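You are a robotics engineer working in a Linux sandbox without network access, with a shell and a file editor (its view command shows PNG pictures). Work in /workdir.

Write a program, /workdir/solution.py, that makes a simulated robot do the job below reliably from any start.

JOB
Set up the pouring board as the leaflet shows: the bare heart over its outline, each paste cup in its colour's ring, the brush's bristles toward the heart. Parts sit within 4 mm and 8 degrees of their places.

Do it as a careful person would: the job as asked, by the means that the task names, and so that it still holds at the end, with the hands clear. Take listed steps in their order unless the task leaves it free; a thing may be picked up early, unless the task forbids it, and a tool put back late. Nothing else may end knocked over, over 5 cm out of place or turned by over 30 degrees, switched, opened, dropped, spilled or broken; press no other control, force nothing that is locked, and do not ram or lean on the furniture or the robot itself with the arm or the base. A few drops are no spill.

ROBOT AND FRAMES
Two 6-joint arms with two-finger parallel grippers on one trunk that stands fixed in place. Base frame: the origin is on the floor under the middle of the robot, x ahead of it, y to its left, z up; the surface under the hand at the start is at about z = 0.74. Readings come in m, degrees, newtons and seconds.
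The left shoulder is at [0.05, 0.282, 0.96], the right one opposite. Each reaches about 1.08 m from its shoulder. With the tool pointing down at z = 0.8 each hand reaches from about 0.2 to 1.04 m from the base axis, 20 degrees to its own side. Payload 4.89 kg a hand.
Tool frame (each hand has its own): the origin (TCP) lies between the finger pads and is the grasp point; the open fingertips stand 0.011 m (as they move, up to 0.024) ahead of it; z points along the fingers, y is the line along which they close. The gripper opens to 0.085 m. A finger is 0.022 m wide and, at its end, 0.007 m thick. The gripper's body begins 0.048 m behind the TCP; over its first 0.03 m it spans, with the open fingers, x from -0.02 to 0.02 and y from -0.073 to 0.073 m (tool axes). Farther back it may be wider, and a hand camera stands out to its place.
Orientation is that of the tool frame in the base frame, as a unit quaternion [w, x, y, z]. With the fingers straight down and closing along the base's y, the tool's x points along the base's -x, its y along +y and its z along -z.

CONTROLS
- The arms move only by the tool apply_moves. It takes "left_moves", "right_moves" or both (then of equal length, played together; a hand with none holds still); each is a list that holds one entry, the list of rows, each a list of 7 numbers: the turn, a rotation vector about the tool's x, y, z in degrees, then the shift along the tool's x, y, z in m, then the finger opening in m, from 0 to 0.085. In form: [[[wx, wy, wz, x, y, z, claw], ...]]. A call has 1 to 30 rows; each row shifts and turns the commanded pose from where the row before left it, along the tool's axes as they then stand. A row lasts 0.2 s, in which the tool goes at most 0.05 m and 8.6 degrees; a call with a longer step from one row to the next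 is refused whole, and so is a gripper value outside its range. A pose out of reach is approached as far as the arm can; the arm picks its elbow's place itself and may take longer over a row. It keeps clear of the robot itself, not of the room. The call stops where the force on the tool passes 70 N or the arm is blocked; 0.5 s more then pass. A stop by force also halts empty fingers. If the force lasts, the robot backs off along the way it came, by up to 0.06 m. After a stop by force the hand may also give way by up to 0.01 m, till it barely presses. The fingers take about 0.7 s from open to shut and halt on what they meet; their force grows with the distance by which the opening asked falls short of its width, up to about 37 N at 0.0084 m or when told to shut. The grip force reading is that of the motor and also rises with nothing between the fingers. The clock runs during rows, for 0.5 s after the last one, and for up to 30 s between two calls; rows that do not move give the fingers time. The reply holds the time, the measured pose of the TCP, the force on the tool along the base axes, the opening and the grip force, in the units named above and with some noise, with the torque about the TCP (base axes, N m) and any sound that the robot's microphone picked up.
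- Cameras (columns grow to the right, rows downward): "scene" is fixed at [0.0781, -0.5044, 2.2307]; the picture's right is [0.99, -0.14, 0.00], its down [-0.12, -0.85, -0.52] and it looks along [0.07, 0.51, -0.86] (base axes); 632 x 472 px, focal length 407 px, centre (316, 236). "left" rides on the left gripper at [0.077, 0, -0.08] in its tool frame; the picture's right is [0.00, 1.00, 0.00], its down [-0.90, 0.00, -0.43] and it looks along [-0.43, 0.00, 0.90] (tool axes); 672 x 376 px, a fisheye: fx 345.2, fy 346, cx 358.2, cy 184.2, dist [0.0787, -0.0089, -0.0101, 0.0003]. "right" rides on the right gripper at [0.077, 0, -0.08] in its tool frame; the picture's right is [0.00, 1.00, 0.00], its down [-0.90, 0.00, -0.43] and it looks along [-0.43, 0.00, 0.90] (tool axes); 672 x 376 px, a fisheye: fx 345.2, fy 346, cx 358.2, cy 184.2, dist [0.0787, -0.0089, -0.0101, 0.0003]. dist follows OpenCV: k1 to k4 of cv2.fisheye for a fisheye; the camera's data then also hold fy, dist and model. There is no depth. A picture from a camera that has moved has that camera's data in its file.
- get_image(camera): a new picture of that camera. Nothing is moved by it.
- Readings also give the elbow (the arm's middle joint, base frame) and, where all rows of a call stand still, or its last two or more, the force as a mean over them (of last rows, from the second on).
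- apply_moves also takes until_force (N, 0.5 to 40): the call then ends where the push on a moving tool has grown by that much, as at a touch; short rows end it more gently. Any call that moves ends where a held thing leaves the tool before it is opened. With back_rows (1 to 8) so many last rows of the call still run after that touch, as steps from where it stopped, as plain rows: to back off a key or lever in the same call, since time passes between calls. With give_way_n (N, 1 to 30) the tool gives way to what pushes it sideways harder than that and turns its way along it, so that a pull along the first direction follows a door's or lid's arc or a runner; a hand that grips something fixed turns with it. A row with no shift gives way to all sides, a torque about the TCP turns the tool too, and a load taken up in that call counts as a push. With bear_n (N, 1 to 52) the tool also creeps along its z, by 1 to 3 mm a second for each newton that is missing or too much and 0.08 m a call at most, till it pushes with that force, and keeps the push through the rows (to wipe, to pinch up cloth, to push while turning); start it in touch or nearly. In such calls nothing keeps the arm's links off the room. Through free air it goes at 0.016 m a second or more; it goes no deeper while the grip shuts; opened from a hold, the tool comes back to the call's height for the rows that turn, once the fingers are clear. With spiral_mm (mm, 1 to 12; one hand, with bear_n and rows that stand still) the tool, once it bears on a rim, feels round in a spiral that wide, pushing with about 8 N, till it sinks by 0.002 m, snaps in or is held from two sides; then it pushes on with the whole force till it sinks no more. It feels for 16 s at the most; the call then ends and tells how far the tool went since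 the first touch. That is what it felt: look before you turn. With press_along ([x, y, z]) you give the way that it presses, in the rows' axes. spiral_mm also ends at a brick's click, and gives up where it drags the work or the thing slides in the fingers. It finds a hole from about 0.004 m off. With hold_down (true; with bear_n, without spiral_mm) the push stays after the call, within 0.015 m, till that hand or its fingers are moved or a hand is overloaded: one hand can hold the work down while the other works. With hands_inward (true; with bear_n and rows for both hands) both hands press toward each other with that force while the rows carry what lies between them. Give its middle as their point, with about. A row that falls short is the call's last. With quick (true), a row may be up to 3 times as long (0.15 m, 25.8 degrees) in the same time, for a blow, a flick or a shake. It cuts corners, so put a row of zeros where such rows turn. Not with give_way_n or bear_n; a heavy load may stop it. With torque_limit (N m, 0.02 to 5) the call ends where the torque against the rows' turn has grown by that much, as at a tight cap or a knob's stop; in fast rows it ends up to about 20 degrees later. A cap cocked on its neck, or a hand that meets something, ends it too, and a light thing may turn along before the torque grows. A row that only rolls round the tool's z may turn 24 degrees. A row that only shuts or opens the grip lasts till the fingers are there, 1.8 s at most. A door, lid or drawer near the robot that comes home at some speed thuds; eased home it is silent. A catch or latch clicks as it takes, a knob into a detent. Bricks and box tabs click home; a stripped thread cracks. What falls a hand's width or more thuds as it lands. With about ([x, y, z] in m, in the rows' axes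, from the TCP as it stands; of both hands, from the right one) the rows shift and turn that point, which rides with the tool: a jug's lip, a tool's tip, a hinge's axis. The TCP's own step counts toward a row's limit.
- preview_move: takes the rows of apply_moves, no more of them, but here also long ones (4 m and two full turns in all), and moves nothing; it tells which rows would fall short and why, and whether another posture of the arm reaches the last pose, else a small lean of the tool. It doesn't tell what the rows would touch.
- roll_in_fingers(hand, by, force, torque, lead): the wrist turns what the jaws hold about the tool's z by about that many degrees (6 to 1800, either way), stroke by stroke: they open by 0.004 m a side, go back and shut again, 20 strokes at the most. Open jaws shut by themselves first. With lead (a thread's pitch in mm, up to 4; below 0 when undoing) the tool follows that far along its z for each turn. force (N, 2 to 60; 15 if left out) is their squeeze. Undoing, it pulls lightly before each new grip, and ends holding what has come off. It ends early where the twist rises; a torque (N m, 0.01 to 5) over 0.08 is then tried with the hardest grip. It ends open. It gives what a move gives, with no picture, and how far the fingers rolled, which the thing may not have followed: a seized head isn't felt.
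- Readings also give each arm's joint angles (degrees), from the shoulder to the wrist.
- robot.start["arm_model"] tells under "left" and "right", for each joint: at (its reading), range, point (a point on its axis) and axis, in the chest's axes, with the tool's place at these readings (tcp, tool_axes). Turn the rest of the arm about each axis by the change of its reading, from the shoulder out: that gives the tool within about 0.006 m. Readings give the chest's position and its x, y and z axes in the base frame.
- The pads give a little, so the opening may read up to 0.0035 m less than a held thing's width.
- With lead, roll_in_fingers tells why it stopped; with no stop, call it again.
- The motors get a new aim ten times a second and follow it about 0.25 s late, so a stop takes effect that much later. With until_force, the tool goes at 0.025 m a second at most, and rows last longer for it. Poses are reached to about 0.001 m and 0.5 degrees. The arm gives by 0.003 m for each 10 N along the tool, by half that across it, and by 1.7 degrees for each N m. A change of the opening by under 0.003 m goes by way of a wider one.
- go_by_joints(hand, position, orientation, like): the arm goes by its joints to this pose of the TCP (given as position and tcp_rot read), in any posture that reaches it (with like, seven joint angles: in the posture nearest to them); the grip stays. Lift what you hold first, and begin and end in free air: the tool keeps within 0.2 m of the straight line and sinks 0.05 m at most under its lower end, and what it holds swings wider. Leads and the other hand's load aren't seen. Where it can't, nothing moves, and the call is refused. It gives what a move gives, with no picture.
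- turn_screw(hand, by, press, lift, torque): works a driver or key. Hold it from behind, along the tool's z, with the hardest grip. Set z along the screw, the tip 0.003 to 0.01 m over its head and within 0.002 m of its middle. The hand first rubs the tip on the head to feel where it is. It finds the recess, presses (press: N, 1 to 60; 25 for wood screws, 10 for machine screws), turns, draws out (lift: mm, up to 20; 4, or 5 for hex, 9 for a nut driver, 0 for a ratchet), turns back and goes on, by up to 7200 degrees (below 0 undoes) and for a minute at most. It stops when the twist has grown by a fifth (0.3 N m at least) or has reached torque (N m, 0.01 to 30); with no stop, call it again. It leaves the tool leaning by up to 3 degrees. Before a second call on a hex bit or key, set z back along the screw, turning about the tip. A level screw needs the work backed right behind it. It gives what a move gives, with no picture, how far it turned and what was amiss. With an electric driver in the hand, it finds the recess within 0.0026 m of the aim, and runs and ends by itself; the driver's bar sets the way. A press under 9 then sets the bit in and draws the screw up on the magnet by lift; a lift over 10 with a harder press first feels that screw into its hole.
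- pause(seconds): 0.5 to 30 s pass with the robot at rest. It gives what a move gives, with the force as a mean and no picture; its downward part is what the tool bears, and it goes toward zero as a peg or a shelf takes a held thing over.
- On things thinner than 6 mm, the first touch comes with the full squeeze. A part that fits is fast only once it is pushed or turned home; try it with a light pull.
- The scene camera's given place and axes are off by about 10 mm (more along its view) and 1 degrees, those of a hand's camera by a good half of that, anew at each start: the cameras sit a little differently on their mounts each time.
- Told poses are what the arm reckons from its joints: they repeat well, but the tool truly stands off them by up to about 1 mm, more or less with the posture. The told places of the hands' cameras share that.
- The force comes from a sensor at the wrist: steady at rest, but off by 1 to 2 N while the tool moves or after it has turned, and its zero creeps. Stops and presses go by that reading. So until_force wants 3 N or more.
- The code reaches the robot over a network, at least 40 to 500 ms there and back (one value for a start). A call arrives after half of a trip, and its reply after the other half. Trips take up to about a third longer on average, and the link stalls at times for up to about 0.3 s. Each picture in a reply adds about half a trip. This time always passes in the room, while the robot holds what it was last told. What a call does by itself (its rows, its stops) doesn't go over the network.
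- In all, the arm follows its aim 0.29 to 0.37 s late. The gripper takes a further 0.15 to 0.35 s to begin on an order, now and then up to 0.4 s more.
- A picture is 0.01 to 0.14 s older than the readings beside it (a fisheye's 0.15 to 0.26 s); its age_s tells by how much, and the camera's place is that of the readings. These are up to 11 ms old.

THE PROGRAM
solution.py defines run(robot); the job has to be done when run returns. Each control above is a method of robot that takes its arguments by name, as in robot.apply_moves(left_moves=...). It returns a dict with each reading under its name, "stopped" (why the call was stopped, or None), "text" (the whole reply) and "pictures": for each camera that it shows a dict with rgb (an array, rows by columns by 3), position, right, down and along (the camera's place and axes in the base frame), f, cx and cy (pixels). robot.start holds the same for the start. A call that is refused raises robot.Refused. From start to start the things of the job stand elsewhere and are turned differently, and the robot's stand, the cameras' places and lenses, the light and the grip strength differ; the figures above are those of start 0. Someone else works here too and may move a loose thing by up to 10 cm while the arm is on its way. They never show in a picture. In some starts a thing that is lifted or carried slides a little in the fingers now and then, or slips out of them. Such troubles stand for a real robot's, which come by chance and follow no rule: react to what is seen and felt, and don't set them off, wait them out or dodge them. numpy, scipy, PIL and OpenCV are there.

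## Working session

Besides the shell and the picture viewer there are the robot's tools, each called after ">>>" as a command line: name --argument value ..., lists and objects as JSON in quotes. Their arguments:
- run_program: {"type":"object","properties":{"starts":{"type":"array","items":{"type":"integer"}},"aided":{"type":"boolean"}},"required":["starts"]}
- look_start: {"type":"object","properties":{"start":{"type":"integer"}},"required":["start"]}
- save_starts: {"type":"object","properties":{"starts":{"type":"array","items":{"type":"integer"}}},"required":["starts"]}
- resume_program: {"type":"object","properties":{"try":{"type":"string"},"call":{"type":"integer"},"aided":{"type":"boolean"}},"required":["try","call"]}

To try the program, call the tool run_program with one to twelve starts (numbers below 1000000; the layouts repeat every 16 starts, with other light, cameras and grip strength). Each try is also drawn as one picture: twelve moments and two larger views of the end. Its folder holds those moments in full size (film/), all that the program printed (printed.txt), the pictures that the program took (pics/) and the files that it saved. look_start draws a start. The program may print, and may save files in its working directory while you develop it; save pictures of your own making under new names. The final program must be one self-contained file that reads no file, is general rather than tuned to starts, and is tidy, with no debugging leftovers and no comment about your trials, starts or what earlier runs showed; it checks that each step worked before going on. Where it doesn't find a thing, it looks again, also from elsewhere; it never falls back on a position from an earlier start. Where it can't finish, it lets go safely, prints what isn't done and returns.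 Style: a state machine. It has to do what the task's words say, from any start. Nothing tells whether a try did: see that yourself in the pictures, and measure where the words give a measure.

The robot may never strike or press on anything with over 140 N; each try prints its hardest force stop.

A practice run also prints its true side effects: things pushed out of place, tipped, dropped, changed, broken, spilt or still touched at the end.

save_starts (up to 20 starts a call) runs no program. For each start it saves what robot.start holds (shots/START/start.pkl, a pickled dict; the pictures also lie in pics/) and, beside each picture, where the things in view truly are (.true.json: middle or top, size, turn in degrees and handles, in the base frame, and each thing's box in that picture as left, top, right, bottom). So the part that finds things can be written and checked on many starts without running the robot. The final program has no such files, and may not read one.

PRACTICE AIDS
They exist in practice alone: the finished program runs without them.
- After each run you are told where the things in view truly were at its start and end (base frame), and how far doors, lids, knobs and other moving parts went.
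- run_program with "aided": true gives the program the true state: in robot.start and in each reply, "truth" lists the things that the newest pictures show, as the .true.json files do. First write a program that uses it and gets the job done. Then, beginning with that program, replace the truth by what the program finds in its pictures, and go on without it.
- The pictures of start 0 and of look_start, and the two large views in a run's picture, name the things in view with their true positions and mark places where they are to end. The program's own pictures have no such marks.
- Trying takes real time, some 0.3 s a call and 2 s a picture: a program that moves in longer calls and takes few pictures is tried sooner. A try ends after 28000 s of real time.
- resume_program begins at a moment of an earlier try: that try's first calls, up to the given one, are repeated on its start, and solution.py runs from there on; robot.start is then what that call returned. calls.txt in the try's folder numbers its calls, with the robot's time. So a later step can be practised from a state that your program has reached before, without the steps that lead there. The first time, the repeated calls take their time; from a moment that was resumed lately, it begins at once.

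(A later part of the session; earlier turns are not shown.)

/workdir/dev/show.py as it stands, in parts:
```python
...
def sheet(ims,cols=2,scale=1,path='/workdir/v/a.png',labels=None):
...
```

>>> run_program --starts '[146,147,148,149,150,151,152,153,154,155,156,157]'

```text
start 146: the program ran to its end; ended at 681 s after 337 calls; force stops 0; side effects: none; picture: runs/029_start146/film.png
truly, at the start (base frame, m): pouring board middle [0.719, 0.214, 0.761], turned -88.0 degrees; small riser cup middle [0.553, 0.234, 0.76], turned 100.0 degrees; small riser cup middle [0.543, 0.142, 0.76], turned 24.0 degrees; small riser cup middle [0.676, -0.031, 0.76], turned 175.0 degrees; small riser cup middle [0.616, -0.164, 0.76], turned -24.0 degrees; bare plywood heart middle [0.797, 0.527, 0.775], turned -109.0 degrees; red paste cup middle [0.463, -0.165, 0.768], turned 127.0 degrees; gold paste cup middle [0.539, -0.048, 0.768], turned 15.0 degrees; silver paste cup middle [0.957, -0.149, 0.768], turned -123.0 degrees; alcohol dropper middle [0.788, -0.104, 0.789], turned 177.0 degrees; dabbing brush middle [0.509, 0.46, 0.768], turned -95.0 degrees; upright stir stick middle [0.532, 0.374, 0.809], turned -95.0 degrees; purple heart paperweight middle [0.623, -0.355, 0.748], turned -80.0 degrees; pendant box middle [0.745, -0.355, 0.748], turned -97.0 degrees; pink mailer left inner wall middle [0.645, -0.449, 0.741], turned to -0.0 degrees (shut 90.0, open 0.0); brush holder middle [0.519, 0.439, 0.76], turned -95.0 degrees
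truly, at the end (base frame, m): pouring board middle [0.72, 0.214, 0.761], turned -88.0 degrees; small riser cup middle [0.688, 0.258, 0.774], turned 103.0 degrees; small riser cup middle [0.687, 0.319, 0.774], turned 42.0 degrees; small riser cup middle [0.755, 0.246, 0.774], turned -167.0 degrees; bare plywood heart middle [0.704, 0.287, 0.797], turned -87.0 degrees; red paste cup middle [0.798, 0.155, 0.782], turned 159.0 degrees; gold paste cup middle [0.799, 0.085, 0.782], turned 31.0 degrees; silver paste cup middle [0.725, 0.152, 0.782], turned -91.0 degrees; alcohol dropper middle [0.727, 0.083, 0.803], turned -166.0 degrees; dabbing brush middle [0.625, 0.141, 0.77], turned -88.0 degrees; upright stir stick middle [0.669, 0.078, 0.811], turned -88.0 degrees; brush holder middle [0.519, 0.439, 0.76], turned -95.0 degrees; pink mailer left front ear middle [0.566, -0.523, 0.741], turned to -0.0 degrees (shut 90.0, open 0.0); pink mailer front wall middle [0.565, -0.63, 0.741], turned to 0.0 degrees (shut 90.0, open 0.0); pink mailer left outer wall middle [0.645, -0.513, 0.741], turned to -0.0 degrees (shut 90.0, open 0.0); pink mailer left wall top middle [0.645, -0.48, 0.741], turned to -0.0 degrees (shut 90.0, open 0.0)
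truly, parts that move: pink mailer left inner wall turns from 90 (shut) to 0 (open) degrees: -0 at the start, -0 to -0 on the way, -0 at the end; pink mailer left front ear turns from 90 (shut) to 0 (open) degrees: -0 at the start, -0 to -0 on the way, -0 at the end; pink mailer front wall turns from 90 (shut) to 0 (open) degrees: 0 at the start, 0 to 0 on the way, 0 at the end; pink mailer left outer wall turns from 90 (shut) to 0 (open) degrees: -0 at the start, -0 to -0 on the way, -0 at the end; pink mailer left wall top turns from 90 (shut) to 0 (open) degrees: -0 at the start, -0 to -0 on the way, -0 at the end
The pouring board is set up.

start 147: the program ran to its end; ended at 1179 s after 466 calls; force stops 0; side effects: none; picture: runs/029_start147/film.png
truly, at the start (base frame, m): pouring board middle [0.46, 0.214, 0.761], turned 164.0 degrees; small riser cup middle [0.512, -0.172, 0.76], turned 77.0 degrees; small riser cup middle [0.5, -0.017, 0.76], turned -79.0 degrees; small riser cup middle [0.903, -0.066, 0.76], turned 113.0 degrees; small riser cup middle [0.791, -0.059, 0.76], turned -142.0 degrees; bare plywood heart middle [0.664, 0.535, 0.775], turned -87.0 degrees; red paste cup middle [0.652, -0.016, 0.768], turned -108.0 degrees; gold paste cup middle [0.599, -0.119, 0.768], turned -167.0 degrees; silver paste cup middle [0.759, -0.148, 0.768], turned -69.0 degrees; alcohol dropper middle [0.683, -0.178, 0.789], turned -167.0 degrees; dabbing brush middle [0.506, 0.509, 0.768], turned -98.0 degrees; upright stir stick middle [0.525, 0.421, 0.809], turned -98.0 degrees; pendant box middle [0.645, -0.355, 0.748], turned -97.0 degrees; purple heart paperweight middle [0.523, -0.355, 0.748], turned -80.0 degrees; brush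 holder middle [0.516, 0.487, 0.76], turned -98.0 degrees; pink mailer left inner wall middle [0.545, -0.449, 0.741], turned to -0.0 degrees (shut 90.0, open 0.0)
truly, at the end (base frame, m): pouring board middle [0.46, 0.215, 0.761], turned 164.0 degrees; small riser cup middle [0.48, 0.171, 0.774], turned 109.0 degrees; small riser cup middle [0.564, 0.146, 0.774], turned -43.0 degrees; small riser cup middle [0.511, 0.231, 0.774], turned 82.0 degrees; bare plywood heart middle [0.536, 0.207, 0.797], turned 164.0 degrees; red paste cup middle [0.381, 0.16, 0.782], turned -75.0 degrees; gold paste cup middle [0.312, 0.18, 0.782], turned -113.0 degrees; silver paste cup middle [0.399, 0.23, 0.782], turned -25.0 degrees; alcohol dropper middle [0.332, 0.247, 0.803], turned -121.0 degrees; dabbing brush middle [0.421, 0.327, 0.77], turned 165.0 degrees; upright stir stick middle [0.346, 0.305, 0.811], turned 164.0 degrees; pink mailer left front ear middle [0.466, -0.523, 0.741], turned to -0.0 degrees (shut 90.0, open 0.0); brush holder middle [0.516, 0.487, 0.76], turned -98.0 degrees; pink mailer front wall middle [0.465, -0.63, 0.741], turned to 0.0 degrees (shut 90.0, open 0.0); pink mailer left outer wall middle [0.545, -0.513, 0.741], turned to -0.0 degrees (shut 90.0, open 0.0); pink mailer left wall top middle [0.545, -0.48, 0.741], turned to -0.0 degrees (shut 90.0, open 0.0)
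truly, parts that move: pink mailer left inner wall turns from 90 (shut) to 0 (open) degrees: -0 at the start, -0 to -0 on the way, -0 at the end; pink mailer left front ear turns from 90 (shut) to 0 (open) degrees: -0 at the start, -0 to -0 on the way, -0 at the end; pink mailer front wall turns from 90 (shut) to 0 (open) degrees: 0 at the start, 0 to 0 on the way, 0 at the end; pink mailer left outer wall turns from 90 (shut) to 0 (open) degrees: -0 at the start, -0 to -0 on the way, -0 at the end; pink mailer left wall top turns from 90 (shut) to 0 (open) degrees: -0 at the start, -0 to -0 on the way, -0 at the end
CARRY: the left arm stopped in row 9 (left hand): the held thing left the tool; the commanded pose is now the measured one
CARRY: the riser cup 1 has slipped out of the fingers
APPROACH: the riser cup 1 is not where it was
CARRY: the right arm stopped in row 12 (right hand): the held thing left the tool; the commanded pose is now the measured one
APPROACH: the riser cup 3 is not where it was
CARRY: the right arm stopped in row 15 (right hand): the held thing left the tool; the commanded pose is now the measured one
The pouring board is set up.

start 148: the program ran to its end; ended at 821 s after 352 calls; force stops 0; side effects: none; picture: runs/029_start148/film.png
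truly, at the start (base frame, m): pouring board middle [0.797, 0.061, 0.761], turned -87.0 degrees; small riser cup middle [0.623, -0.316, 0.76], turned 54.0 degrees; small riser cup middle [0.505, -0.125, 0.76], turned 128.0 degrees; small riser cup middle [1.059, -0.3, 0.76], turned -29.0 degrees; small riser cup middle [0.838, -0.242, 0.76], turned -105.0 degrees; bare plywood heart middle [0.823, 0.366, 0.775], turned -81.0 degrees; red paste cup middle [0.708, -0.2, 0.768], turned 176.0 degrees; gold paste cup middle [0.582, -0.034, 0.768], turned 143.0 degrees; silver paste cup middle [0.603, 0.154, 0.768], turned -67.0 degrees; alcohol dropper middle [0.705, -0.274, 0.789], turned 86.0 degrees; dabbing brush middle [0.535, 0.343, 0.768], turned -65.0 degrees; upright stir stick middle [0.6, 0.28, 0.809], turned -65.0 degrees; purple heart paperweight middle [0.673, -0.505, 0.748], turned -80.0 degrees; brush holder middle [0.555, 0.33, 0.76], turned -65.0 degrees; pink mailer left inner wall middle [0.695, -0.599, 0.741], turned to -0.0 degrees (shut 90.0, open 0.0); pendant box middle [0.795, -0.505, 0.748], turned -97.0 degrees
truly, at the end (base frame, m): pouring board middle [0.797, 0.061, 0.761], turned -87.0 degrees; small riser cup middle [0.761, 0.164, 0.774], turned 133.0 degrees; small riser cup middle [0.764, 0.103, 0.774], turned 147.0 degrees; small riser cup middle [0.83, 0.094, 0.774], turned -87.0 degrees; bare plywood heart middle [0.779, 0.136, 0.797], turned -87.0 degrees; red paste cup middle [0.877, 0.003, 0.782], turned -166.0 degrees; gold paste cup middle [0.88, -0.066, 0.782], turned 131.0 degrees; silver paste cup middle [0.804, -0.001, 0.782], turned -79.0 degrees; alcohol dropper middle [0.808, -0.07, 0.803], turned 103.0 degrees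; dabbing brush middle [0.704, -0.014, 0.77], turned -87.0 degrees; upright stir stick middle [0.75, -0.077, 0.811], turned -87.0 degrees; brush holder middle [0.555, 0.33, 0.76], turned -65.0 degrees; pink mailer left front ear middle [0.616, -0.673, 0.741], turned to -0.0 degrees (shut 90.0, open 0.0); purple heart paperweight middle [0.673, -0.505, 0.748], turned -80.0 degrees; pink mailer left inner wall middle [0.695, -0.599, 0.741], turned to -0.0 degrees (shut 90.0, open 0.0); puzzle piece middle [0.675, 0.665, 0.752], turned -71.0 degrees
truly, parts that move: pink mailer left inner wall turns from 90 (shut) to 0 (open) degrees: -0 at the start, -0 to -0 on the way, -0 at the end; pink mailer left front ear turns from 90 (shut) to 0 (open) degrees: -0 at the start, -0 to -0 on the way, -0 at the end; pink mailer left wall top turns from 90 (shut) to 0 (open) degrees: -0 at the start, -0 to -0 on the way, -0 at the end; pink mailer left outer wall turns from 90 (shut) to 0 (open) degrees: -0 at the start, -0 to -0 on the way, -0 at the end; pink mailer left back ear turns from 90 (shut) to 0 (open) degrees: 0 at the start, 0 to 0 on the way, 0 at the end
The pouring board is set up.

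start 149: the program ran to its end; ended at 823 s after 377 calls; force stops 0; side effects: none; picture: runs/029_start149/film.png
truly, at the start (base frame, m): pouring board middle [0.641, 0.212, 0.761], turned -93.0 degrees; small riser cup middle [0.452, 0.303, 0.76], turned 11.0 degrees; small riser cup middle [0.378, -0.05, 0.76], turned -131.0 degrees; small riser cup middle [0.886, -0.069, 0.76], turned 27.0 degrees; small riser cup middle [0.772, -0.192, 0.76], turned -154.0 degrees; bare plywood heart middle [0.664, 0.503, 0.775], turned -87.0 degrees; red paste cup middle [0.753, -0.071, 0.768], turned 45.0 degrees; gold paste cup middle [0.512, -0.106, 0.768], turned -120.0 degrees; silver paste cup middle [0.41, 0.097, 0.768], turned -50.0 degrees; alcohol dropper middle [0.906, -0.15, 0.789], turned -28.0 degrees; dabbing brush middle [0.513, 0.518, 0.768], turned -88.0 degrees; upright stir stick middle [0.547, 0.435, 0.809], turned -88.0 degrees; brush holder middle [0.526, 0.498, 0.76], turned -88.0 degrees; pendant box middle [0.645, -0.355, 0.748], turned -97.0 degrees; purple heart paperweight middle [0.523, -0.355, 0.748], turned -80.0 degrees; board rest middle [0.669, 0.503, 0.756], turned -95.0 degrees
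truly, at the end (base frame, m): pouring board middle [0.641, 0.212, 0.761], turned -93.0 degrees; small riser cup middle [0.617, 0.319, 0.774], turned 9.0 degrees; small riser cup middle [0.613, 0.258, 0.774], turned -58.0 degrees; small riser cup middle [0.683, 0.329, 0.774], turned -110.0 degrees; bare plywood heart middle [0.632, 0.289, 0.797], turned -93.0 degrees; red paste cup middle [0.714, 0.146, 0.782], turned 57.0 degrees; gold paste cup middle [0.709, 0.077, 0.782], turned -120.0 degrees; silver paste cup middle [0.641, 0.15, 0.782], turned -38.0 degrees; alcohol dropper middle [0.638, 0.08, 0.803], turned -31.0 degrees; dabbing brush middle [0.539, 0.147, 0.77], turned -93.0 degrees; upright stir stick middle [0.58, 0.079, 0.811], turned -93.0 degrees; pink mailer left front ear middle [0.466, -0.523, 0.741], turned to -0.0 degrees (shut 90.0, open 0.0); brush holder middle [0.527, 0.498, 0.76], turned -88.0 degrees; pink mailer front wall middle [0.465, -0.63, 0.741], turned to 0.0 degrees (shut 90.0, open 0.0); pink mailer left outer wall middle [0.545, -0.513, 0.741], turned to -0.0 degrees (shut 90.0, open 0.0); pink mailer left wall top middle [0.545, -0.48, 0.741], turned to -0.0 degrees (shut 90.0, open 0.0)
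truly, parts that move: pink mailer left front ear turns from 90 (shut) to 0 (open) degrees: -0 at the start, -0 to -0 on the way, -0 at the end; pink mailer front wall turns from 90 (shut) to 0 (open) degrees: 0 at the start, 0 to 0 on the way, 0 at the end; pink mailer left outer wall turns from 90 (shut) to 0 (open) degrees: -0 at the start, -0 to -0 on the way, -0 at the end; pink mailer left wall top turns from 90 (shut) to 0 (open) degrees: -0 at the start, -0 to -0 on the way, -0 at the end; pink mailer left inner wall turns from 90 (shut) to 0 (open) degrees: -0 at the start, -0 to -0 on the way, -0 at the end; pink mailer left lid wing turns from 90 (shut) to 0 (open) degrees: 0 at the start, 0 to 0 on the way, 0 at the end; pink mailer left back ear turns from 90 (shut) to 0 (open) degrees: 0 at the start, 0 to 0 on the way, 0 at the end
APPROACH: the gold paste cup is not where it was
The pouring board is set up.

start 150: the program ran to its end; ended at 845 s after 349 calls; force stops 0; side effects: none; picture: runs/029_start150/film.png
truly, at the start (base frame, m): pouring board middle [0.73, 0.109, 0.761], turned -91.0 degrees; small riser cup middle [0.53, 0.097, 0.76], turned -122.0 degrees; small riser cup middle [0.738, -0.213, 0.76], turned 13.0 degrees; small riser cup middle [0.823, -0.155, 0.76], turned -127.0 degrees; small riser cup middle [0.697, -0.123, 0.76], turned -141.0 degrees; bare plywood heart middle [0.752, 0.404, 0.775], turned -88.0 degrees; red paste cup middle [0.459, -0.071, 0.768], turned 131.0 degrees; gold paste cup middle [0.764, -0.302, 0.768], turned -125.0 degrees; silver paste cup middle [0.575, -0.156, 0.768], turned 83.0 degrees; alcohol dropper middle [0.919, -0.148, 0.789], turned -140.0 degrees;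 dabbing brush middle [0.531, 0.426, 0.768], turned -101.0 degrees; upright stir stick middle [0.547, 0.337, 0.809], turned -101.0 degrees; purple heart paperweight middle [0.623, -0.455, 0.748], turned -80.0 degrees; pendant box middle [0.745, -0.455, 0.748], turned -97.0 degrees; board rest middle [0.757, 0.405, 0.756], turned -96.0 degrees; brush holder middle [0.54, 0.404, 0.76], turned -101.0 degrees
truly, at the end (base frame, m): pouring board middle [0.73, 0.109, 0.761], turned -91.0 degrees; small riser cup middle [0.701, 0.154, 0.774], turned -117.0 degrees; small riser cup middle [0.702, 0.216, 0.774], turned -33.0 degrees; small riser cup middle [0.768, 0.141, 0.774], turned -126.0 degrees; bare plywood heart middle [0.718, 0.186, 0.797], turned -91.0 degrees; red paste cup middle [0.804, 0.046, 0.782], turned 145.0 degrees; gold paste cup middle [0.803, -0.024, 0.782], turned -110.0 degrees; silver paste cup middle [0.732, 0.048, 0.782], turned 112.0 degrees; alcohol dropper middle [0.731, -0.023, 0.803], turned -126.0 degrees; dabbing brush middle [0.63, 0.042, 0.77], turned -91.0 degrees; upright stir stick middle [0.673, -0.024, 0.811], turned -91.0 degrees; brush holder middle [0.541, 0.404, 0.76], turned -102.0 degrees; pink mailer left front ear middle [0.566, -0.623, 0.741], turned to -0.0 degrees (shut 90.0, open 0.0); purple heart paperweight middle [0.623, -0.455, 0.748], turned -80.0 degrees; pink mailer left inner wall middle [0.645, -0.549, 0.741], turned to -0.0 degrees (shut 90.0, open 0.0); pink mailer left wall top middle [0.645, -0.58, 0.741], turned to -0.0 degrees (shut 90.0, open 0.0)
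truly, parts that move: pink mailer left front ear turns from 90 (shut) to 0 (open) degrees: -0 at the start, -0 to -0 on the way, -0 at the end; pink mailer left inner wall turns from 90 (shut) to 0 (open) degrees: -0 at the start, -0 to -0 on the way, -0 at the end; pink mailer left wall top turns from 90 (shut) to 0 (open) degrees: -0 at the start, -0 to -0 on the way, -0 at the end; pink mailer left outer wall turns from 90 (shut) to 0 (open) degrees: -0 at the start, -0 to -0 on the way, -0 at the end; pink mailer left back ear turns from 90 (shut) to 0 (open) degrees: 0 at the start, 0 to 0 on the way, 0 at the end; pink mailer front wall turns from 90 (shut) to 0 (open) degrees: 0 at the start, 0 to 0 on the way, 0 at the end
APPROACH: the riser cup 3 is not where it was
The pouring board is set up.

start 151: the program ran to its end; ended at 782 s after 377 calls; force stops 0; side effects: none; picture: runs/029_start151/film.png
truly, at the start (base frame, m): pouring board middle [0.753, 0.132, 0.761], turned 12.0 degrees; small riser cup middle [0.506, -0.134, 0.76], turned 50.0 degrees; small riser cup middle [0.664, -0.076, 0.76], turned 72.0 degrees; small riser cup middle [1.069, -0.183, 0.76], turned -46.0 degrees; small riser cup middle [0.843, -0.259, 0.76], turned 175.0 degrees; bare plywood heart middle [0.865, 0.44, 0.775], turned -85.0 degrees; red paste cup middle [0.714, -0.225, 0.768], turned 161.0 degrees; gold paste cup middle [0.931, -0.253, 0.768], turned -145.0 degrees; silver paste cup middle [0.892, -0.149, 0.768], turned -83.0 degrees; alcohol dropper middle [0.827, -0.129, 0.789], turned -77.0 degrees; dabbing brush middle [0.612, 0.419, 0.768], turned -110.0 degrees; upright stir stick middle [0.613, 0.329, 0.809], turned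 -110.0 degrees; brush holder middle [0.617, 0.396, 0.76], turned -110.0 degrees; purple heart paperweight middle [0.723, -0.455, 0.748], turned -80.0 degrees; pendant box middle [0.845, -0.455, 0.748], turned -97.0 degrees; pink mailer left inner wall middle [0.745, -0.549, 0.741], turned to -0.0 degrees (shut 90.0, open 0.0)
truly, at the end (base frame, m): pouring board middle [0.753, 0.132, 0.761], turned 12.0 degrees; small riser cup middle [0.63, 0.145, 0.774], turned 17.0 degrees; small riser cup middle [0.656, 0.081, 0.774], turned 85.0 degrees; small riser cup middle [0.716, 0.162, 0.774], turned 26.0 degrees; small riser cup middle [0.717, 0.094, 0.774], turned -158.0 degrees; bare plywood heart middle [0.684, 0.104, 0.797], turned 11.0 degrees; red paste cup middle [0.799, 0.218, 0.782], turned -172.0 degrees; gold paste cup middle [0.867, 0.232, 0.782], turned -148.0 degrees; silver paste cup middle [0.813, 0.146, 0.782], turned -56.0 degrees; alcohol dropper middle [0.882, 0.162, 0.803], turned -65.0 degrees; dabbing brush middle [0.841, 0.051, 0.77], turned 12.0 degrees; upright stir stick middle [0.896, 0.105, 0.811], turned -168.0 degrees; brush holder middle [0.617, 0.396, 0.76], turned -110.0 degrees; pink mailer left front ear middle [0.666, -0.623, 0.741], turned to -0.0 degrees (shut 90.0, open 0.0)
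truly, parts that move: pink mailer left inner wall turns from 90 (shut) to 0 (open) degrees: -0 at the start, -0 to -0 on the way, -0 at the end; pink mailer left front ear turns from 90 (shut) to 0 (open) degrees: -0 at the start, -0 to -0 on the way, -0 at the end; pink mailer left wall top turns from 90 (shut) to 0 (open) degrees: -0 at the start, -0 to -0 on the way, -0 at the end
APPROACH: the riser cup 2 is not where it was
The pouring board is set up.

start 152: the program ran to its end; ended at 800 s after 358 calls; force stops 0; side effects: none; picture: runs/029_start152/film.png
truly, at the start (base frame, m): pouring board middle [0.706, 0.167, 0.761], turned -91.0 degrees; small riser cup middle [0.513, 0.176, 0.76], turned 166.0 degrees; small riser cup middle [0.508, -0.152, 0.76], turned -6.0 degrees; small riser cup middle [0.75, -0.076, 0.76], turned 89.0 degrees; small riser cup middle [0.704, -0.192, 0.76], turned -91.0 degrees; bare plywood heart middle [0.757, 0.484, 0.775], turned -83.0 degrees; red paste cup middle [0.787, -0.161, 0.768], turned 61.0 degrees; gold paste cup middle [0.596, -0.177, 0.768], turned -56.0 degrees; silver paste cup middle [0.512, 0.043, 0.768], turned 14.0 degrees; alcohol dropper middle [0.928, -0.115, 0.789], turned -67.0 degrees; dabbing brush middle [0.471, 0.395, 0.768], turned -76.0 degrees; upright stir stick middle [0.522, 0.321, 0.809], turned -76.0 degrees; brush holder middle [0.489, 0.379, 0.76], turned -76.0 degrees; purple heart paperweight middle [0.573, -0.405, 0.748], turned -80.0 degrees; pendant box middle [0.695, -0.405, 0.748], turned -97.0 degrees; pink mailer left inner wall middle [0.595, -0.499, 0.741], turned to -0.0 degrees (shut 90.0, open 0.0)
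truly, at the end (base frame, m): pouring board middle [0.706, 0.167, 0.761], turned -91.0 degrees; small riser cup middle [0.678, 0.212, 0.774], turned 165.0 degrees; small riser cup middle [0.678, 0.273, 0.774], turned 37.0 degrees; small riser cup middle [0.743, 0.198, 0.774], turned 118.0 degrees; bare plywood heart middle [0.694, 0.242, 0.797], turned -91.0 degrees; red paste cup middle [0.781, 0.104, 0.782], turned 74.0 degrees; gold paste cup middle [0.779, 0.033, 0.782], turned -42.0 degrees; silver paste cup middle [0.708, 0.104, 0.782], turned 28.0 degrees; alcohol dropper middle [0.707, 0.034, 0.803], turned 6.0 degrees; dabbing brush middle [0.607, 0.098, 0.77], turned -91.0 degrees; upright stir stick middle [0.649, 0.033, 0.811], turned -91.0 degrees; pink mailer left front ear middle [0.516, -0.573, 0.741], turned to -0.0 degrees (shut 90.0, open 0.0); brush holder middle [0.49, 0.379, 0.76], turned -76.0 degrees; pink mailer left wall top middle [0.595, -0.53, 0.741], turned to -0.0 degrees (shut 90.0, open 0.0); pink mailer left inner wall middle [0.595, -0.499, 0.741], turned to -0.0 degrees (shut 90.0, open 0.0); pink mailer left outer wall middle [0.595, -0.562, 0.741], turned to -0.0 degrees (shut 90.0, open 0.0)
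truly, parts that move: pink mailer left inner wall turns from 90 (shut) to 0 (open) degrees: -0 at the start, -0 to -0 on the way, -0 at the end; pink mailer left front ear turns from 90 (shut) to 0 (open) degrees: -0 at the start, -0 to -0 on the way, -0 at the end; pink mailer left wall top turns from 90 (shut) to 0 (open) degrees: -0 at the start, -0 to -0 on the way, -0 at the end; pink mailer left outer wall turns from 90 (shut) to 0 (open) degrees: -0 at the start, -0 to -0 on the way, -0 at the end; pink mailer left lid wing turns from 90 (shut) to 0 (open) degrees: 0 at the start, 0 to 0 on the way, 0 at the end
The pouring board is set up.

start 153: the program ran to its end; ended at 854 s after 359 calls; force stops 0; side effects: none; picture: runs/029_start153/film.png
truly, at the start (base frame, m): pouring board middle [0.775, 0.16, 0.761], turned -90.0 degrees; small riser cup middle [0.577, 0.111, 0.76], turned -171.0 degrees; small riser cup middle [0.559, -0.031, 0.76], turned 158.0 degrees; small riser cup middle [0.583, -0.154, 0.76], turned -95.0 degrees; small riser cup middle [0.904, -0.102, 0.76], turned 125.0 degrees; bare plywood heart middle [0.821, 0.469, 0.775], turned -80.0 degrees; red paste cup middle [0.787, -0.117, 0.768], turned -126.0 degrees; gold paste cup middle [0.703, -0.184, 0.768], turned -180.0 degrees; silver paste cup middle [1.078, -0.16, 0.768], turned -143.0 degrees; alcohol dropper middle [0.812, -0.207, 0.789], turned -20.0 degrees; dabbing brush middle [0.52, 0.366, 0.768], turned -78.0 degrees; upright stir stick middle [0.569, 0.29, 0.809], turned -78.0 degrees; brush holder middle [0.537, 0.349, 0.76], turned -78.0 degrees; purple heart paperweight middle [0.673, -0.405, 0.748], turned -80.0 degrees; pendant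 box middle [0.795, -0.405, 0.748], turned -97.0 degrees
truly, at the end (base frame, m): pouring board middle [0.775, 0.16, 0.761], turned -90.0 degrees; small riser cup middle [0.746, 0.204, 0.774], turned -155.0 degrees; small riser cup middle [0.745, 0.266, 0.774], turned -172.0 degrees; small riser cup middle [0.812, 0.192, 0.774], turned 139.0 degrees; bare plywood heart middle [0.762, 0.235, 0.797], turned -90.0 degrees; red paste cup middle [0.85, 0.098, 0.782], turned -110.0 degrees; gold paste cup middle [0.851, 0.028, 0.782], turned -164.0 degrees; silver paste cup middle [0.779, 0.098, 0.782], turned -113.0 degrees; alcohol dropper middle [0.778, 0.028, 0.803], turned -4.0 degrees; dabbing brush middle [0.677, 0.09, 0.77], turned -90.0 degrees; upright stir stick middle [0.72, 0.026, 0.811], turned -90.0 degrees; pink mailer left front ear middle [0.616, -0.573, 0.741], turned to -0.0 degrees (shut 90.0, open 0.0); brush holder middle [0.537, 0.349, 0.76], turned -78.0 degrees; pink mailer front wall middle [0.615, -0.68, 0.741], turned to 0.0 degrees (shut 90.0, open 0.0); purple heart paperweight middle [0.673, -0.405, 0.748], turned -80.0 degrees; pink mailer left wall top middle [0.695, -0.53, 0.741], turned to -0.0 degrees (shut 90.0, open 0.0)
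truly, parts that move: pink mailer left inner wall turns from 90 (shut) to 0 (open) degrees: -0 at the start, -0 to -0 on the way, -0 at the end; pink mailer left front ear turns from 90 (shut) to 0 (open) degrees: -0 at the start, -0 to -0 on the way, -0 at the end; pink mailer front wall turns from 90 (shut) to 0 (open) degrees: 0 at the start, 0 to 0 on the way, 0 at the end; pink mailer left wall top turns from 90 (shut) to 0 (open) degrees: -0 at the start, -0 to -0 on the way, -0 at the end; pink mailer left back ear turns from 90 (shut) to 0 (open) degrees: 0 at the start, 0 to 0 on the way, 0 at the end
The pouring board is set up.

start 154: the program ran to its end; ended at 666 s after 332 calls; force stops 0; side effects: none; picture: runs/029_start154/film.png
truly, at the start (base frame, m): pouring board middle [0.725, 0.06, 0.761], turned -90.0 degrees; small riser cup middle [0.533, -0.028, 0.76], turned -155.0 degrees; small riser cup middle [0.559, -0.195, 0.76], turned -102.0 degrees; small riser cup middle [0.677, -0.277, 0.76], turned 79.0 degrees; small riser cup middle [1.019, -0.279, 0.76], turned 141.0 degrees; bare plywood heart middle [0.827, 0.386, 0.775], turned -71.0 degrees; red paste cup middle [0.796, -0.174, 0.768], turned 51.0 degrees; gold paste cup middle [0.582, -0.338, 0.768], turned -74.0 degrees; silver paste cup middle [0.69, -0.163, 0.768], turned 121.0 degrees; alcohol dropper middle [0.759, -0.269, 0.789], turned 5.0 degrees; dabbing brush middle [0.597, 0.39, 0.768], turned -85.0 degrees; upright stir stick middle [0.637, 0.309, 0.809], turned -85.0 degrees; purple heart paperweight middle [0.623, -0.505, 0.748], turned -80.0 degrees; brush holder middle [0.612, 0.372, 0.76], turned -85.0 degrees; pendant box middle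 [0.745, -0.505, 0.748], turned -97.0 degrees; pink mailer left inner wall middle [0.645, -0.599, 0.741], turned to -0.0 degrees (shut 90.0, open 0.0)
truly, at the end (base frame, m): pouring board middle [0.725, 0.06, 0.761], turned -90.0 degrees; small riser cup middle [0.696, 0.104, 0.774], turned -140.0 degrees; small riser cup middle [0.761, 0.091, 0.774], turned -74.0 degrees; small riser cup middle [0.697, 0.167, 0.774], turned 108.0 degrees; small riser cup middle [0.762, 0.179, 0.774], turned 172.0 degrees; bare plywood heart middle [0.711, 0.135, 0.797], turned -90.0 degrees; red paste cup middle [0.801, -0.001, 0.782], turned 67.0 degrees; gold paste cup middle [0.8, -0.072, 0.782], turned -59.0 degrees; silver paste cup middle [0.728, -0.002, 0.782], turned 137.0 degrees; alcohol dropper middle [0.728, -0.072, 0.803], turned 19.0 degrees; dabbing brush middle [0.627, -0.011, 0.77], turned -90.0 degrees; upright stir stick middle [0.67, -0.074, 0.811], turned -90.0 degrees; purple heart paperweight middle [0.623, -0.505, 0.748], turned -80.0 degrees; pink mailer left front ear middle [0.566, -0.673, 0.741], turned to -0.0 degrees (shut 90.0, open 0.0); brush holder middle [0.612, 0.372, 0.76], turned -85.0 degrees; pink mailer left inner wall middle [0.645, -0.599, 0.741], turned to -0.0 degrees (shut 90.0, open 0.0)
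truly, parts that move: pink mailer left inner wall turns from 90 (shut) to 0 (open) degrees: -0 at the start, -0 to -0 on the way, -0 at the end; pink mailer left front ear turns from 90 (shut) to 0 (open) degrees: -0 at the start, -0 to -0 on the way, -0 at the end; pink mailer left wall top turns from 90 (shut) to 0 (open) degrees: -0 at the start, -0 to -0 on the way, -0 at the end; pink mailer left outer wall turns from 90 (shut) to 0 (open) degrees: -0 at the start, -0 to -0 on the way, -0 at the end; pink mailer left back ear turns from 90 (shut) to 0 (open) degrees: 0 at the start, 0 to 0 on the way, 0 at the end
The pouring board is set up.

start 155: the program ran to its end; ended at 860 s after 420 calls; force stops 0; side effects: none; picture: runs/029_start155/film.png
truly, at the start (base frame, m): pouring board middle [0.705, 0.163, 0.761], turned -178.0 degrees; small riser cup middle [0.581, -0.02, 0.76], turned 1.0 degrees; small riser cup middle [0.612, -0.2, 0.76], turned 113.0 degrees; small riser cup middle [0.76, -0.173, 0.76], turned -106.0 degrees; small riser cup middle [0.86, -0.049, 0.76], turned 124.0 degrees; bare plywood heart middle [0.81, 0.404, 0.775], turned -82.0 degrees; red paste cup middle [0.855, -0.27, 0.768], turned 135.0 degrees; gold paste cup middle [0.771, -0.043, 0.768], turned -62.0 degrees; silver paste cup middle [0.95, -0.232, 0.768], turned 175.0 degrees; alcohol dropper middle [0.678, -0.053, 0.789], turned 20.0 degrees; dabbing brush middle [0.629, 0.403, 0.768], turned -81.0 degrees; upright stir stick middle [0.674, 0.325, 0.809], turned -81.0 degrees; brush holder middle [0.645, 0.386, 0.76], turned -81.0 degrees; purple heart paperweight middle [0.673, -0.455, 0.748], turned -80.0 degrees; pendant box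 middle [0.795, -0.455, 0.748], turned -97.0 degrees; board rest middle [0.815, 0.405, 0.756], turned -90.0 degrees
truly, at the end (base frame, m): pouring board middle [0.705, 0.163, 0.761], turned -178.0 degrees; small riser cup middle [0.738, 0.128, 0.774], turned 21.0 degrees; small riser cup middle [0.748, 0.194, 0.774], turned -79.0 degrees; small riser cup middle [0.826, 0.131, 0.774], turned 144.0 degrees; bare plywood heart middle [0.779, 0.179, 0.797], turned -177.0 degrees; red paste cup middle [0.646, 0.087, 0.782], turned 167.0 degrees; gold paste cup middle [0.577, 0.085, 0.782], turned -46.0 degrees; silver paste cup middle [0.644, 0.158, 0.782], turned -154.0 degrees; alcohol dropper middle [0.573, 0.157, 0.803], turned 38.0 degrees; dabbing brush middle [0.632, 0.259, 0.77], turned -178.0 degrees; upright stir stick middle [0.569, 0.213, 0.811], turned -178.0 degrees; pink mailer left front ear middle [0.616, -0.623, 0.741], turned to -0.0 degrees (shut 90.0, open 0.0); brush holder middle [0.644, 0.385, 0.76], turned -81.0 degrees; purple heart paperweight middle [0.673, -0.455, 0.748], turned -80.0 degrees; pink mailer left inner wall middle [0.695, -0.549, 0.741], turned to -0.0 degrees (shut 90.0, open 0.0); pink mailer left wall top middle [0.695, -0.58, 0.741], turned to -0.0 degrees (shut 90.0, open 0.0)
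truly, parts that move: pink mailer left front ear turns from 90 (shut) to 0 (open) degrees: -0 at the start, -0 to -0 on the way, -0 at the end; pink mailer left inner wall turns from 90 (shut) to 0 (open) degrees: -0 at the start, -0 to -0 on the way, -0 at the end; pink mailer left wall top turns from 90 (shut) to 0 (open) degrees: -0 at the start, -0 to -0 on the way, -0 at the end; pink mailer front wall turns from 90 (shut) to 0 (open) degrees: 0 at the start, 0 to 0 on the way, 0 at the end; pink mailer left outer wall turns from 90 (shut) to 0 (open) degrees: -0 at the start, -0 to -0 on the way, -0 at the end
CARRY: the left arm stopped in row 9 (left hand): the held thing left the tool; the commanded pose is now the measured one
CARRY: the left arm stopped in row 9 (left hand): the held thing left the tool; the commanded pose is now the measured one
CARRY: the left arm stopped in row 14 (left hand): the held thing left the tool; the commanded pose is now the measured one
The pouring board is set up.

start 156: the program ran to its end; ended at 854 s after 336 calls; force stops 0; side effects: none; picture: runs/029_start156/film.png
truly, at the start (base frame, m): pouring board middle [0.648, 0.15, 0.761], turned 15.0 degrees; small riser cup middle [0.926, 0.015, 0.76], turned -19.0 degrees; small riser cup middle [0.896, -0.099, 0.76], turned -154.0 degrees; small riser cup middle [0.89, 0.292, 0.76], turned 101.0 degrees; small riser cup middle [0.903, 0.193, 0.76], turned -64.0 degrees; bare plywood heart middle [0.853, 0.431, 0.775], turned -92.0 degrees; red paste cup middle [0.895, -0.206, 0.768], turned 108.0 degrees; gold paste cup middle [0.737, -0.06, 0.768], turned -179.0 degrees; silver paste cup middle [0.719, -0.199, 0.768], turned -55.0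 degrees; alcohol dropper middle [1.051, -0.173, 0.789], turned -22.0 degrees; dabbing brush middle [0.614, 0.437, 0.768], turned -121.0 degrees; upright stir stick middle [0.598, 0.349, 0.809], turned -121.0 degrees; purple heart paperweight middle [0.723, -0.405, 0.748], turned -80.0 degrees; pendant box middle [0.845, -0.405, 0.748], turned -97.0 degrees; brush holder middle [0.614, 0.414, 0.76], turned -121.0 degrees; pink mailer left inner wall middle [0.745, -0.499, 0.741], turned to -0.0 degrees (shut 90.0, open 0.0)
truly, at the end (base frame, m): pouring board middle [0.648, 0.15, 0.761], turned 15.0 degrees; small riser cup middle [0.614, 0.109, 0.774], turned -33.0 degrees; small riser cup middle [0.524, 0.155, 0.774], turned -118.0 degrees; small riser cup middle [0.555, 0.093, 0.774], turned 72.0 degrees; small riser cup middle [0.608, 0.177, 0.774], turned -63.0 degrees; bare plywood heart middle [0.578, 0.118, 0.797], turned 16.0 degrees; red paste cup middle [0.688, 0.239, 0.782], turned 138.0 degrees; gold paste cup middle [0.756, 0.258, 0.782], turned -148.0 degrees; silver paste cup middle [0.707, 0.171, 0.782], turned -19.0 degrees; alcohol dropper middle [0.775, 0.188, 0.803], turned 9.0 degrees; dabbing brush middle [0.741, 0.074, 0.77], turned 15.0 degrees; upright stir stick middle [0.791, 0.134, 0.811], turned -164.0 degrees; brush holder middle [0.614, 0.414, 0.76], turned -121.0 degrees; pink mailer left front ear middle [0.666, -0.573, 0.741], turned to -0.0 degrees (shut 90.0, open 0.0); pink mailer front wall middle [0.665, -0.68, 0.741], turned to 0.0 degrees (shut 90.0, open 0.0)
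truly, parts that move: pink mailer left inner wall turns from 90 (shut) to 0 (open) degrees: -0 at the start, -0 to -0 on the way, -0 at the end; pink mailer left front ear turns from 90 (shut) to 0 (open) degrees: -0 at the start, -0 to -0 on the way, -0 at the end; pink mailer front wall turns from 90 (shut) to 0 (open) degrees: 0 at the start, 0 to 0 on the way, 0 at the end; pink mailer left outer wall turns from 90 (shut) to 0 (open) degrees: -0 at the start, -0 to -0 on the way, -0 at the end; pink mailer left wall top turns from 90 (shut) to 0 (open) degrees: -0 at the start, -0 to -0 on the way, -0 at the end; pink mailer left back ear turns from 90 (shut) to 0 (open) degrees: 0 at the start, 0 to 0 on the way, 0 at the end
The pouring board is set up.

start 157: the program ran to its end; ended at 705 s after 339 calls; force stops 0; side effects: none; picture: runs/029_start157/film.png
truly, at the start (base frame, m): pouring board middle [0.742, 0.108, 0.761], turned -92.0 degrees; small riser cup middle [0.487, 0.117, 0.76], turned -80.0 degrees; small riser cup middle [0.63, -0.191, 0.76], turned -10.0 degrees; small riser cup middle [0.938, -0.215, 0.76], turned 6.0 degrees; small riser cup middle [0.751, -0.138, 0.76], turned 82.0 degrees; bare plywood heart middle [0.785, 0.393, 0.775], turned -91.0 degrees; red paste cup middle [0.764, -0.233, 0.768], turned 111.0 degrees; gold paste cup middle [0.571, -0.111, 0.768], turned 101.0 degrees; silver paste cup middle [0.624, -0.287, 0.768], turned 9.0 degrees; alcohol dropper middle [0.455, -0.156, 0.789], turned -101.0 degrees; dabbing brush middle [0.529, 0.43, 0.768], turned -91.0 degrees; upright stir stick middle [0.559, 0.345, 0.809], turned -91.0 degrees; brush holder middle [0.541, 0.41, 0.76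], turned -91.0 degrees; board rest middle [0.79, 0.393, 0.756], turned -99.0 degrees; purple heart paperweight middle [0.623, -0.455, 0.748], turned -80.0 degrees; pendant box middle [0.745, -0.455, 0.748], turned -97.0 degrees
truly, at the end (base frame, m): pouring board middle [0.742, 0.108, 0.761], turned -92.0 degrees; small riser cup middle [0.713, 0.153, 0.774], turned -66.0 degrees; small riser cup middle [0.715, 0.215, 0.774], turned 17.0 degrees; small riser cup middle [0.784, 0.225, 0.774], turned 32.0 degrees; small riser cup middle [0.78, 0.137, 0.774], turned 94.0 degrees; bare plywood heart middle [0.732, 0.183, 0.797], turned -92.0 degrees; red paste cup middle [0.815, 0.042, 0.782], turned 124.0 degrees; gold paste cup middle [0.811, -0.027, 0.782], turned 99.0 degrees; silver paste cup middle [0.741, 0.045, 0.782], turned 37.0 degrees; alcohol dropper middle [0.739, -0.024, 0.803], turned -89.0 degrees; dabbing brush middle [0.641, 0.041, 0.77], turned -92.0 degrees; upright stir stick middle [0.682, -0.024, 0.811], turned -92.0 degrees; brush holder middle [0.541, 0.41, 0.76], turned -91.0 degrees; pink mailer left front ear middle [0.566, -0.623, 0.741], turned to -0.0 degrees (shut 90.0, open 0.0); purple heart paperweight middle [0.623, -0.455, 0.748], turned -80.0 degrees; pink mailer left inner wall middle [0.645, -0.549, 0.741], turned to -0.0 degrees (shut 90.0, open 0.0)
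truly, parts that move: pink mailer left front ear turns from 90 (shut) to 0 (open) degrees: -0 at the start, -0 to -0 on the way, -0 at the end; pink mailer left inner wall turns from 90 (shut) to 0 (open) degrees: -0 at the start, -0 to -0 on the way, -0 at the end; pink mailer left wall top turns from 90 (shut) to 0 (open) degrees: -0 at the start, -0 to -0 on the way, -0 at the end; pink mailer left outer wall turns from 90 (shut) to 0 (open) degrees: -0 at the start, -0 to -0 on the way, -0 at the end
The pouring board is set up.
```

```bash
cd /workdir; ls runs/029_start147 runs/029_start147/film; ls runs/029_start147/pics | head -8; ls runs/029_start147/pics | wc -l; head -5 runs/029_start147/calls.txt | cut -c1-200; grep -rl "truly" runs/029_start147 | head
```

```text
runs/029_start147:
calls.txt
film
film.png
pics
printed.txt
solution.py

runs/029_start147/film:
00_0s.png
01_27s.png
02_83s.png
03_138s.png
04_202s.png
05_270s.png
06_378s.png
07_473s.png
08_655s.png
09_814s.png
10_1065s.png
11_1179s.png
000_left.json
000_left.png
000_right.json
000_right.png
000_scene.json
000_scene.png
002_right.json
002_right.png
218
1 2.7 s apply_moves
2 3.1 s get_image
3 6.9 s apply_moves
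4 7.3 s get_image
5 12.0 s apply_moves
```

View /workdir/runs/029_start147/film.png

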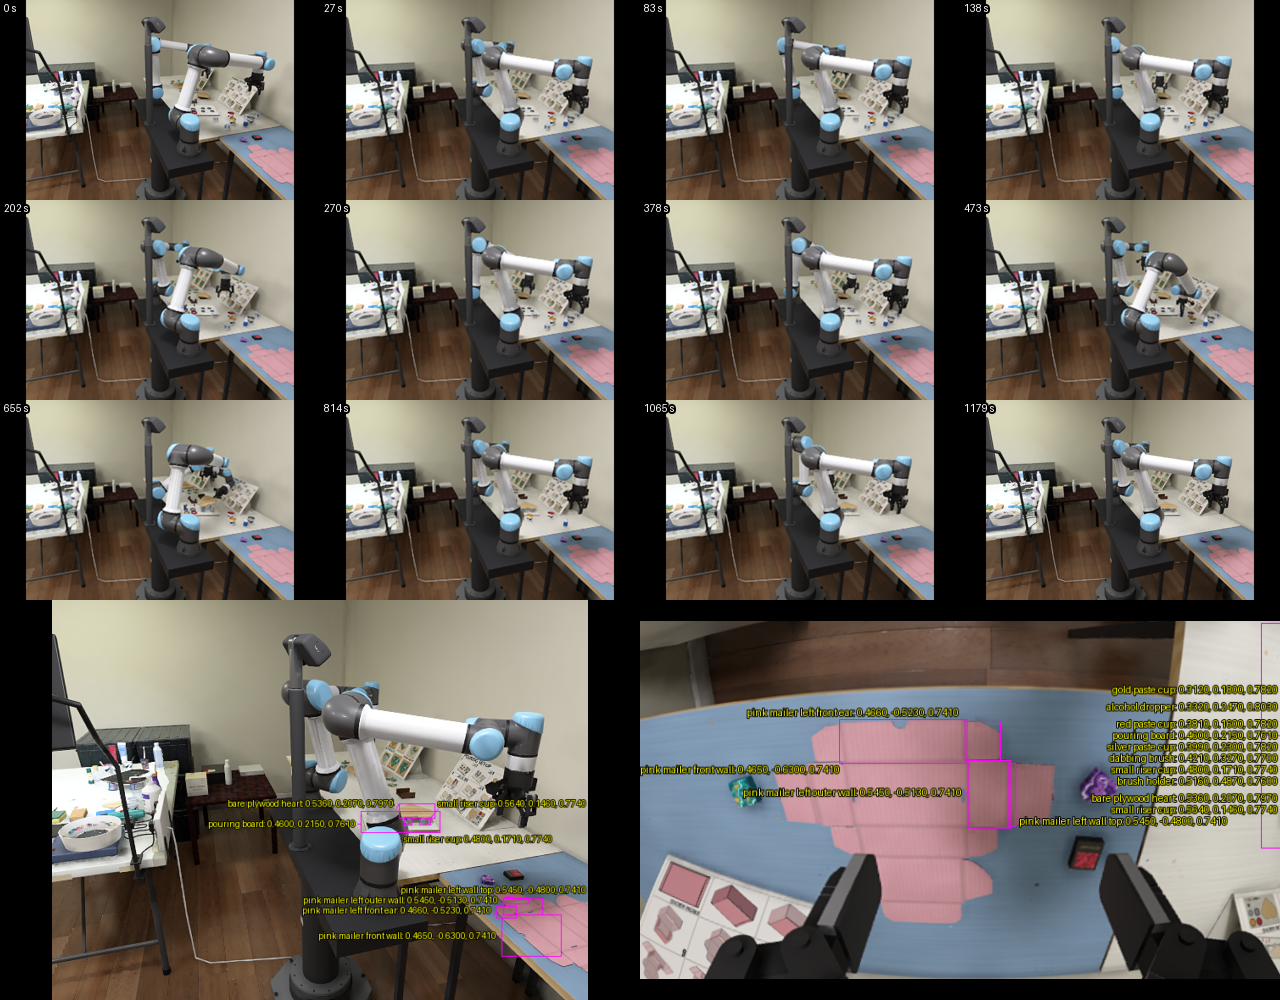

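```bash
cd /workdir/dev; cat > end.py <<'EOF'
# rows: start | board x y yaw | risers | heart x y yaw | red | gold | silver | dropper | brush x y yaw | stick x y yaw   (mm)
import sys,numpy as np
D=[(-106,-30),(-44,-30),(-119,37),(-31,37)]
G=dict(heart=(-75,-13),red=(62,75),gold=(132,75),silver=(62,3),dropper=(132,3),brush=(70,-98),stick=(132,-55))
for l in sys.stdin:
    if not l.strip(): continue
    s,b,r,*o=[np.array(x.split(),float) for x in l.split('|')];a=np.radians(b[2]);R=np.array([[np.cos(a),np.sin(a)],[-np.sin(a),np.cos(a)]])
    loc=lambda p:R@(p[:2]-b[:2]);E=[min(np.linalg.norm(loc(p)-d) for d in D) for p in r.reshape(-1,2)];t=f"{s[0]:.0f} risers "+' '.join(f'{e:.1f}' for e in E).ljust(15);Y=[]
    for (k,g),p in zip(G.items(),o):
        e=np.linalg.norm(loc(p)-g);E.append(e);t+=f' | {k} {e:.1f}'
        if len(p)>2: m=180 if k=='stick' else 360;y=(p[2]-b[2]+m/2)%m-m/2;Y.append(abs(y));t+=f'/{y:.0f}°'
    print(t,'| worst',f'{max(E):.1f}',max(Y),'OK' if max(E)<4 and max(Y)<8 else 'BAD')
EOF
python end.py <<'EOF'
146|720 214 -88|688 258 687 319 755 246|704 287 -87|798 155|799 85|725 152|727 83|625 141 -88|669 78 -88
147|460 215 164|480 171 564 146 511 231|536 207 164|381 160|312 180|399 230|332 247|421 327 165|346 305 164
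148|797 61 -87|761 164 764 103 830 94|779 136 -87|877 3|880 -66|804 -1|808 -70|704 -14 -87|750 -77 -87
149|641 212 -93|617 319 613 258 683 329|632 289 -93|714 146|709 77|641 150|638 80|539 147 -93|580 79 -93
150|730 109 -91|701 154 702 216 768 141|718 186 -91|804 46|803 -24|732 48|731 -23|630 42 -91|673 -24 -91
151|753 132 12|630 145 656 81 716 162 717 94|684 104 11|799 218|867 232|813 146|882 162|841 51 12|896 105 -168
152|706 167 -91|678 212 678 273 743 198|694 242 -91|781 104|779 33|708 104|707 34|607 98 -91|649 33 -91
153|775 160 -90|746 204 745 266 812 192|762 235 -90|850 98|851 28|779 98|778 28|677 90 -90|720 26 -90
154|725 60 -90|696 104 761 91 697 167 762 179|711 135 -90|801 -1|800 -72|728 -2|728 -72|627 -11 -90|670 -74 -90
155|705 163 -178|738 128 748 194 826 131|779 179 -177|646 87|577 85|644 158|573 157|632 259 -178|569 213 -178
156|648 150 15|614 109 524 155 555 93 608 177|578 118 16|688 239|756 258|707 171|775 188|741 74 15|791 134 -164
157|742 108 -92|713 153 715 215 784 225 780 137|732 183 -92|815 42|811 -27|741 45|739 -24|641 41 -92|682 -24 -92
EOF
cat > last.py <<'EOF'
from rl import *
import os
ims=[];lab=[]
for d in sorted(glob.glob('/workdir/runs/'+sys.argv[1])):
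    P=sorted(p for p in glob.glob(d+'/pics/*.png') if 'scene' not in p);ims.append(cv2.imread(P[-1])[::-1,::-1]);lab.append(d[-3:])
sheet(ims,3,0.75,labels=lab)
EOF
python last.py '029*'
```

```text
146 risers 1.2 0.7 0.9     | heart 1.6/1° | red 0.9 | gold 0.6 | silver 0.2 | dropper 1.0 | brush 0.6/0° | stick 2.3/0° | worst 2.3 1.0 OK
147 risers 0.4 0.7 0.8     | heart 0.4/0° | red 1.3 | gold 0.8 | silver 1.0 | dropper 1.5 | brush 2.0/1° | stick 2.4/0° | worst 2.4 1.0 OK
148 risers 1.4 0.8 2.3     | heart 1.3/0° | red 1.9 | gold 1.5 | silver 0.8 | dropper 1.3 | brush 1.2/0° | stick 3.5/0° | worst 3.5 0.0 OK
149 risers 0.6 0.6 1.2     | heart 1.4/0° | red 1.4 | gold 0.7 | silver 0.3 | dropper 0.9 | brush 0.5/0° | stick 4.1/0° | worst 4.1 0.0 BAD
150 risers 0.5 0.5 1.7     | heart 1.8/0° | red 0.3 | gold 0.4 | silver 1.0 | dropper 0.3 | brush 1.5/0° | stick 2.0/0° | worst 2.0 0.0 OK
151 risers 1.9 0.6 1.0 0.9 | heart 1.7/-1° | red 1.0 | gold 0.9 | silver 1.8 | dropper 0.6 | brush 0.9/0° | stick 2.5/0° | worst 2.5 1.0 OK
152 risers 1.3 0.5 0.8     | heart 0.4/0° | red 1.1 | gold 0.8 | silver 1.0 | dropper 1.0 | brush 0.8/0° | stick 3.0/0° | worst 3.0 0.0 OK
153 risers 1.0 0.0 1.0     | heart 0.0/0° | red 0.0 | gold 1.0 | silver 1.0 | dropper 0.0 | brush 0.0/0° | stick 2.0/0° | worst 2.0 0.0 OK
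154 risers 1.0 1.0 2.2 0.0 | heart 1.0/0° | red 1.4 | gold 0.0 | silver 0.0 | dropper 0.0 | brush 1.0/0° | stick 2.0/0° | worst 2.2 0.0 OK
155 risers 1.2 0.5 1.1     | heart 0.6/1° | red 1.2 | gold 2.0 | silver 0.9 | dropper 1.6 | brush 0.6/0° | stick 2.2/0° | worst 2.2 1.0 OK
156 risers 1.0 0.5 1.7 0.9 | heart 0.9/1° | red 0.7 | gold 1.4 | silver 2.1 | dropper 1.0 | brush 0.5/0° | stick 3.2/1° | worst 3.2 1.0 OK
157 risers 0.6 0.7 1.1 0.7 | heart 0.6/0° | red 1.4 | gold 1.4 | silver 2.1 | dropper 1.4 | brush 0.8/0° | stick 2.0/0° | worst 2.1 0.0 OK
```

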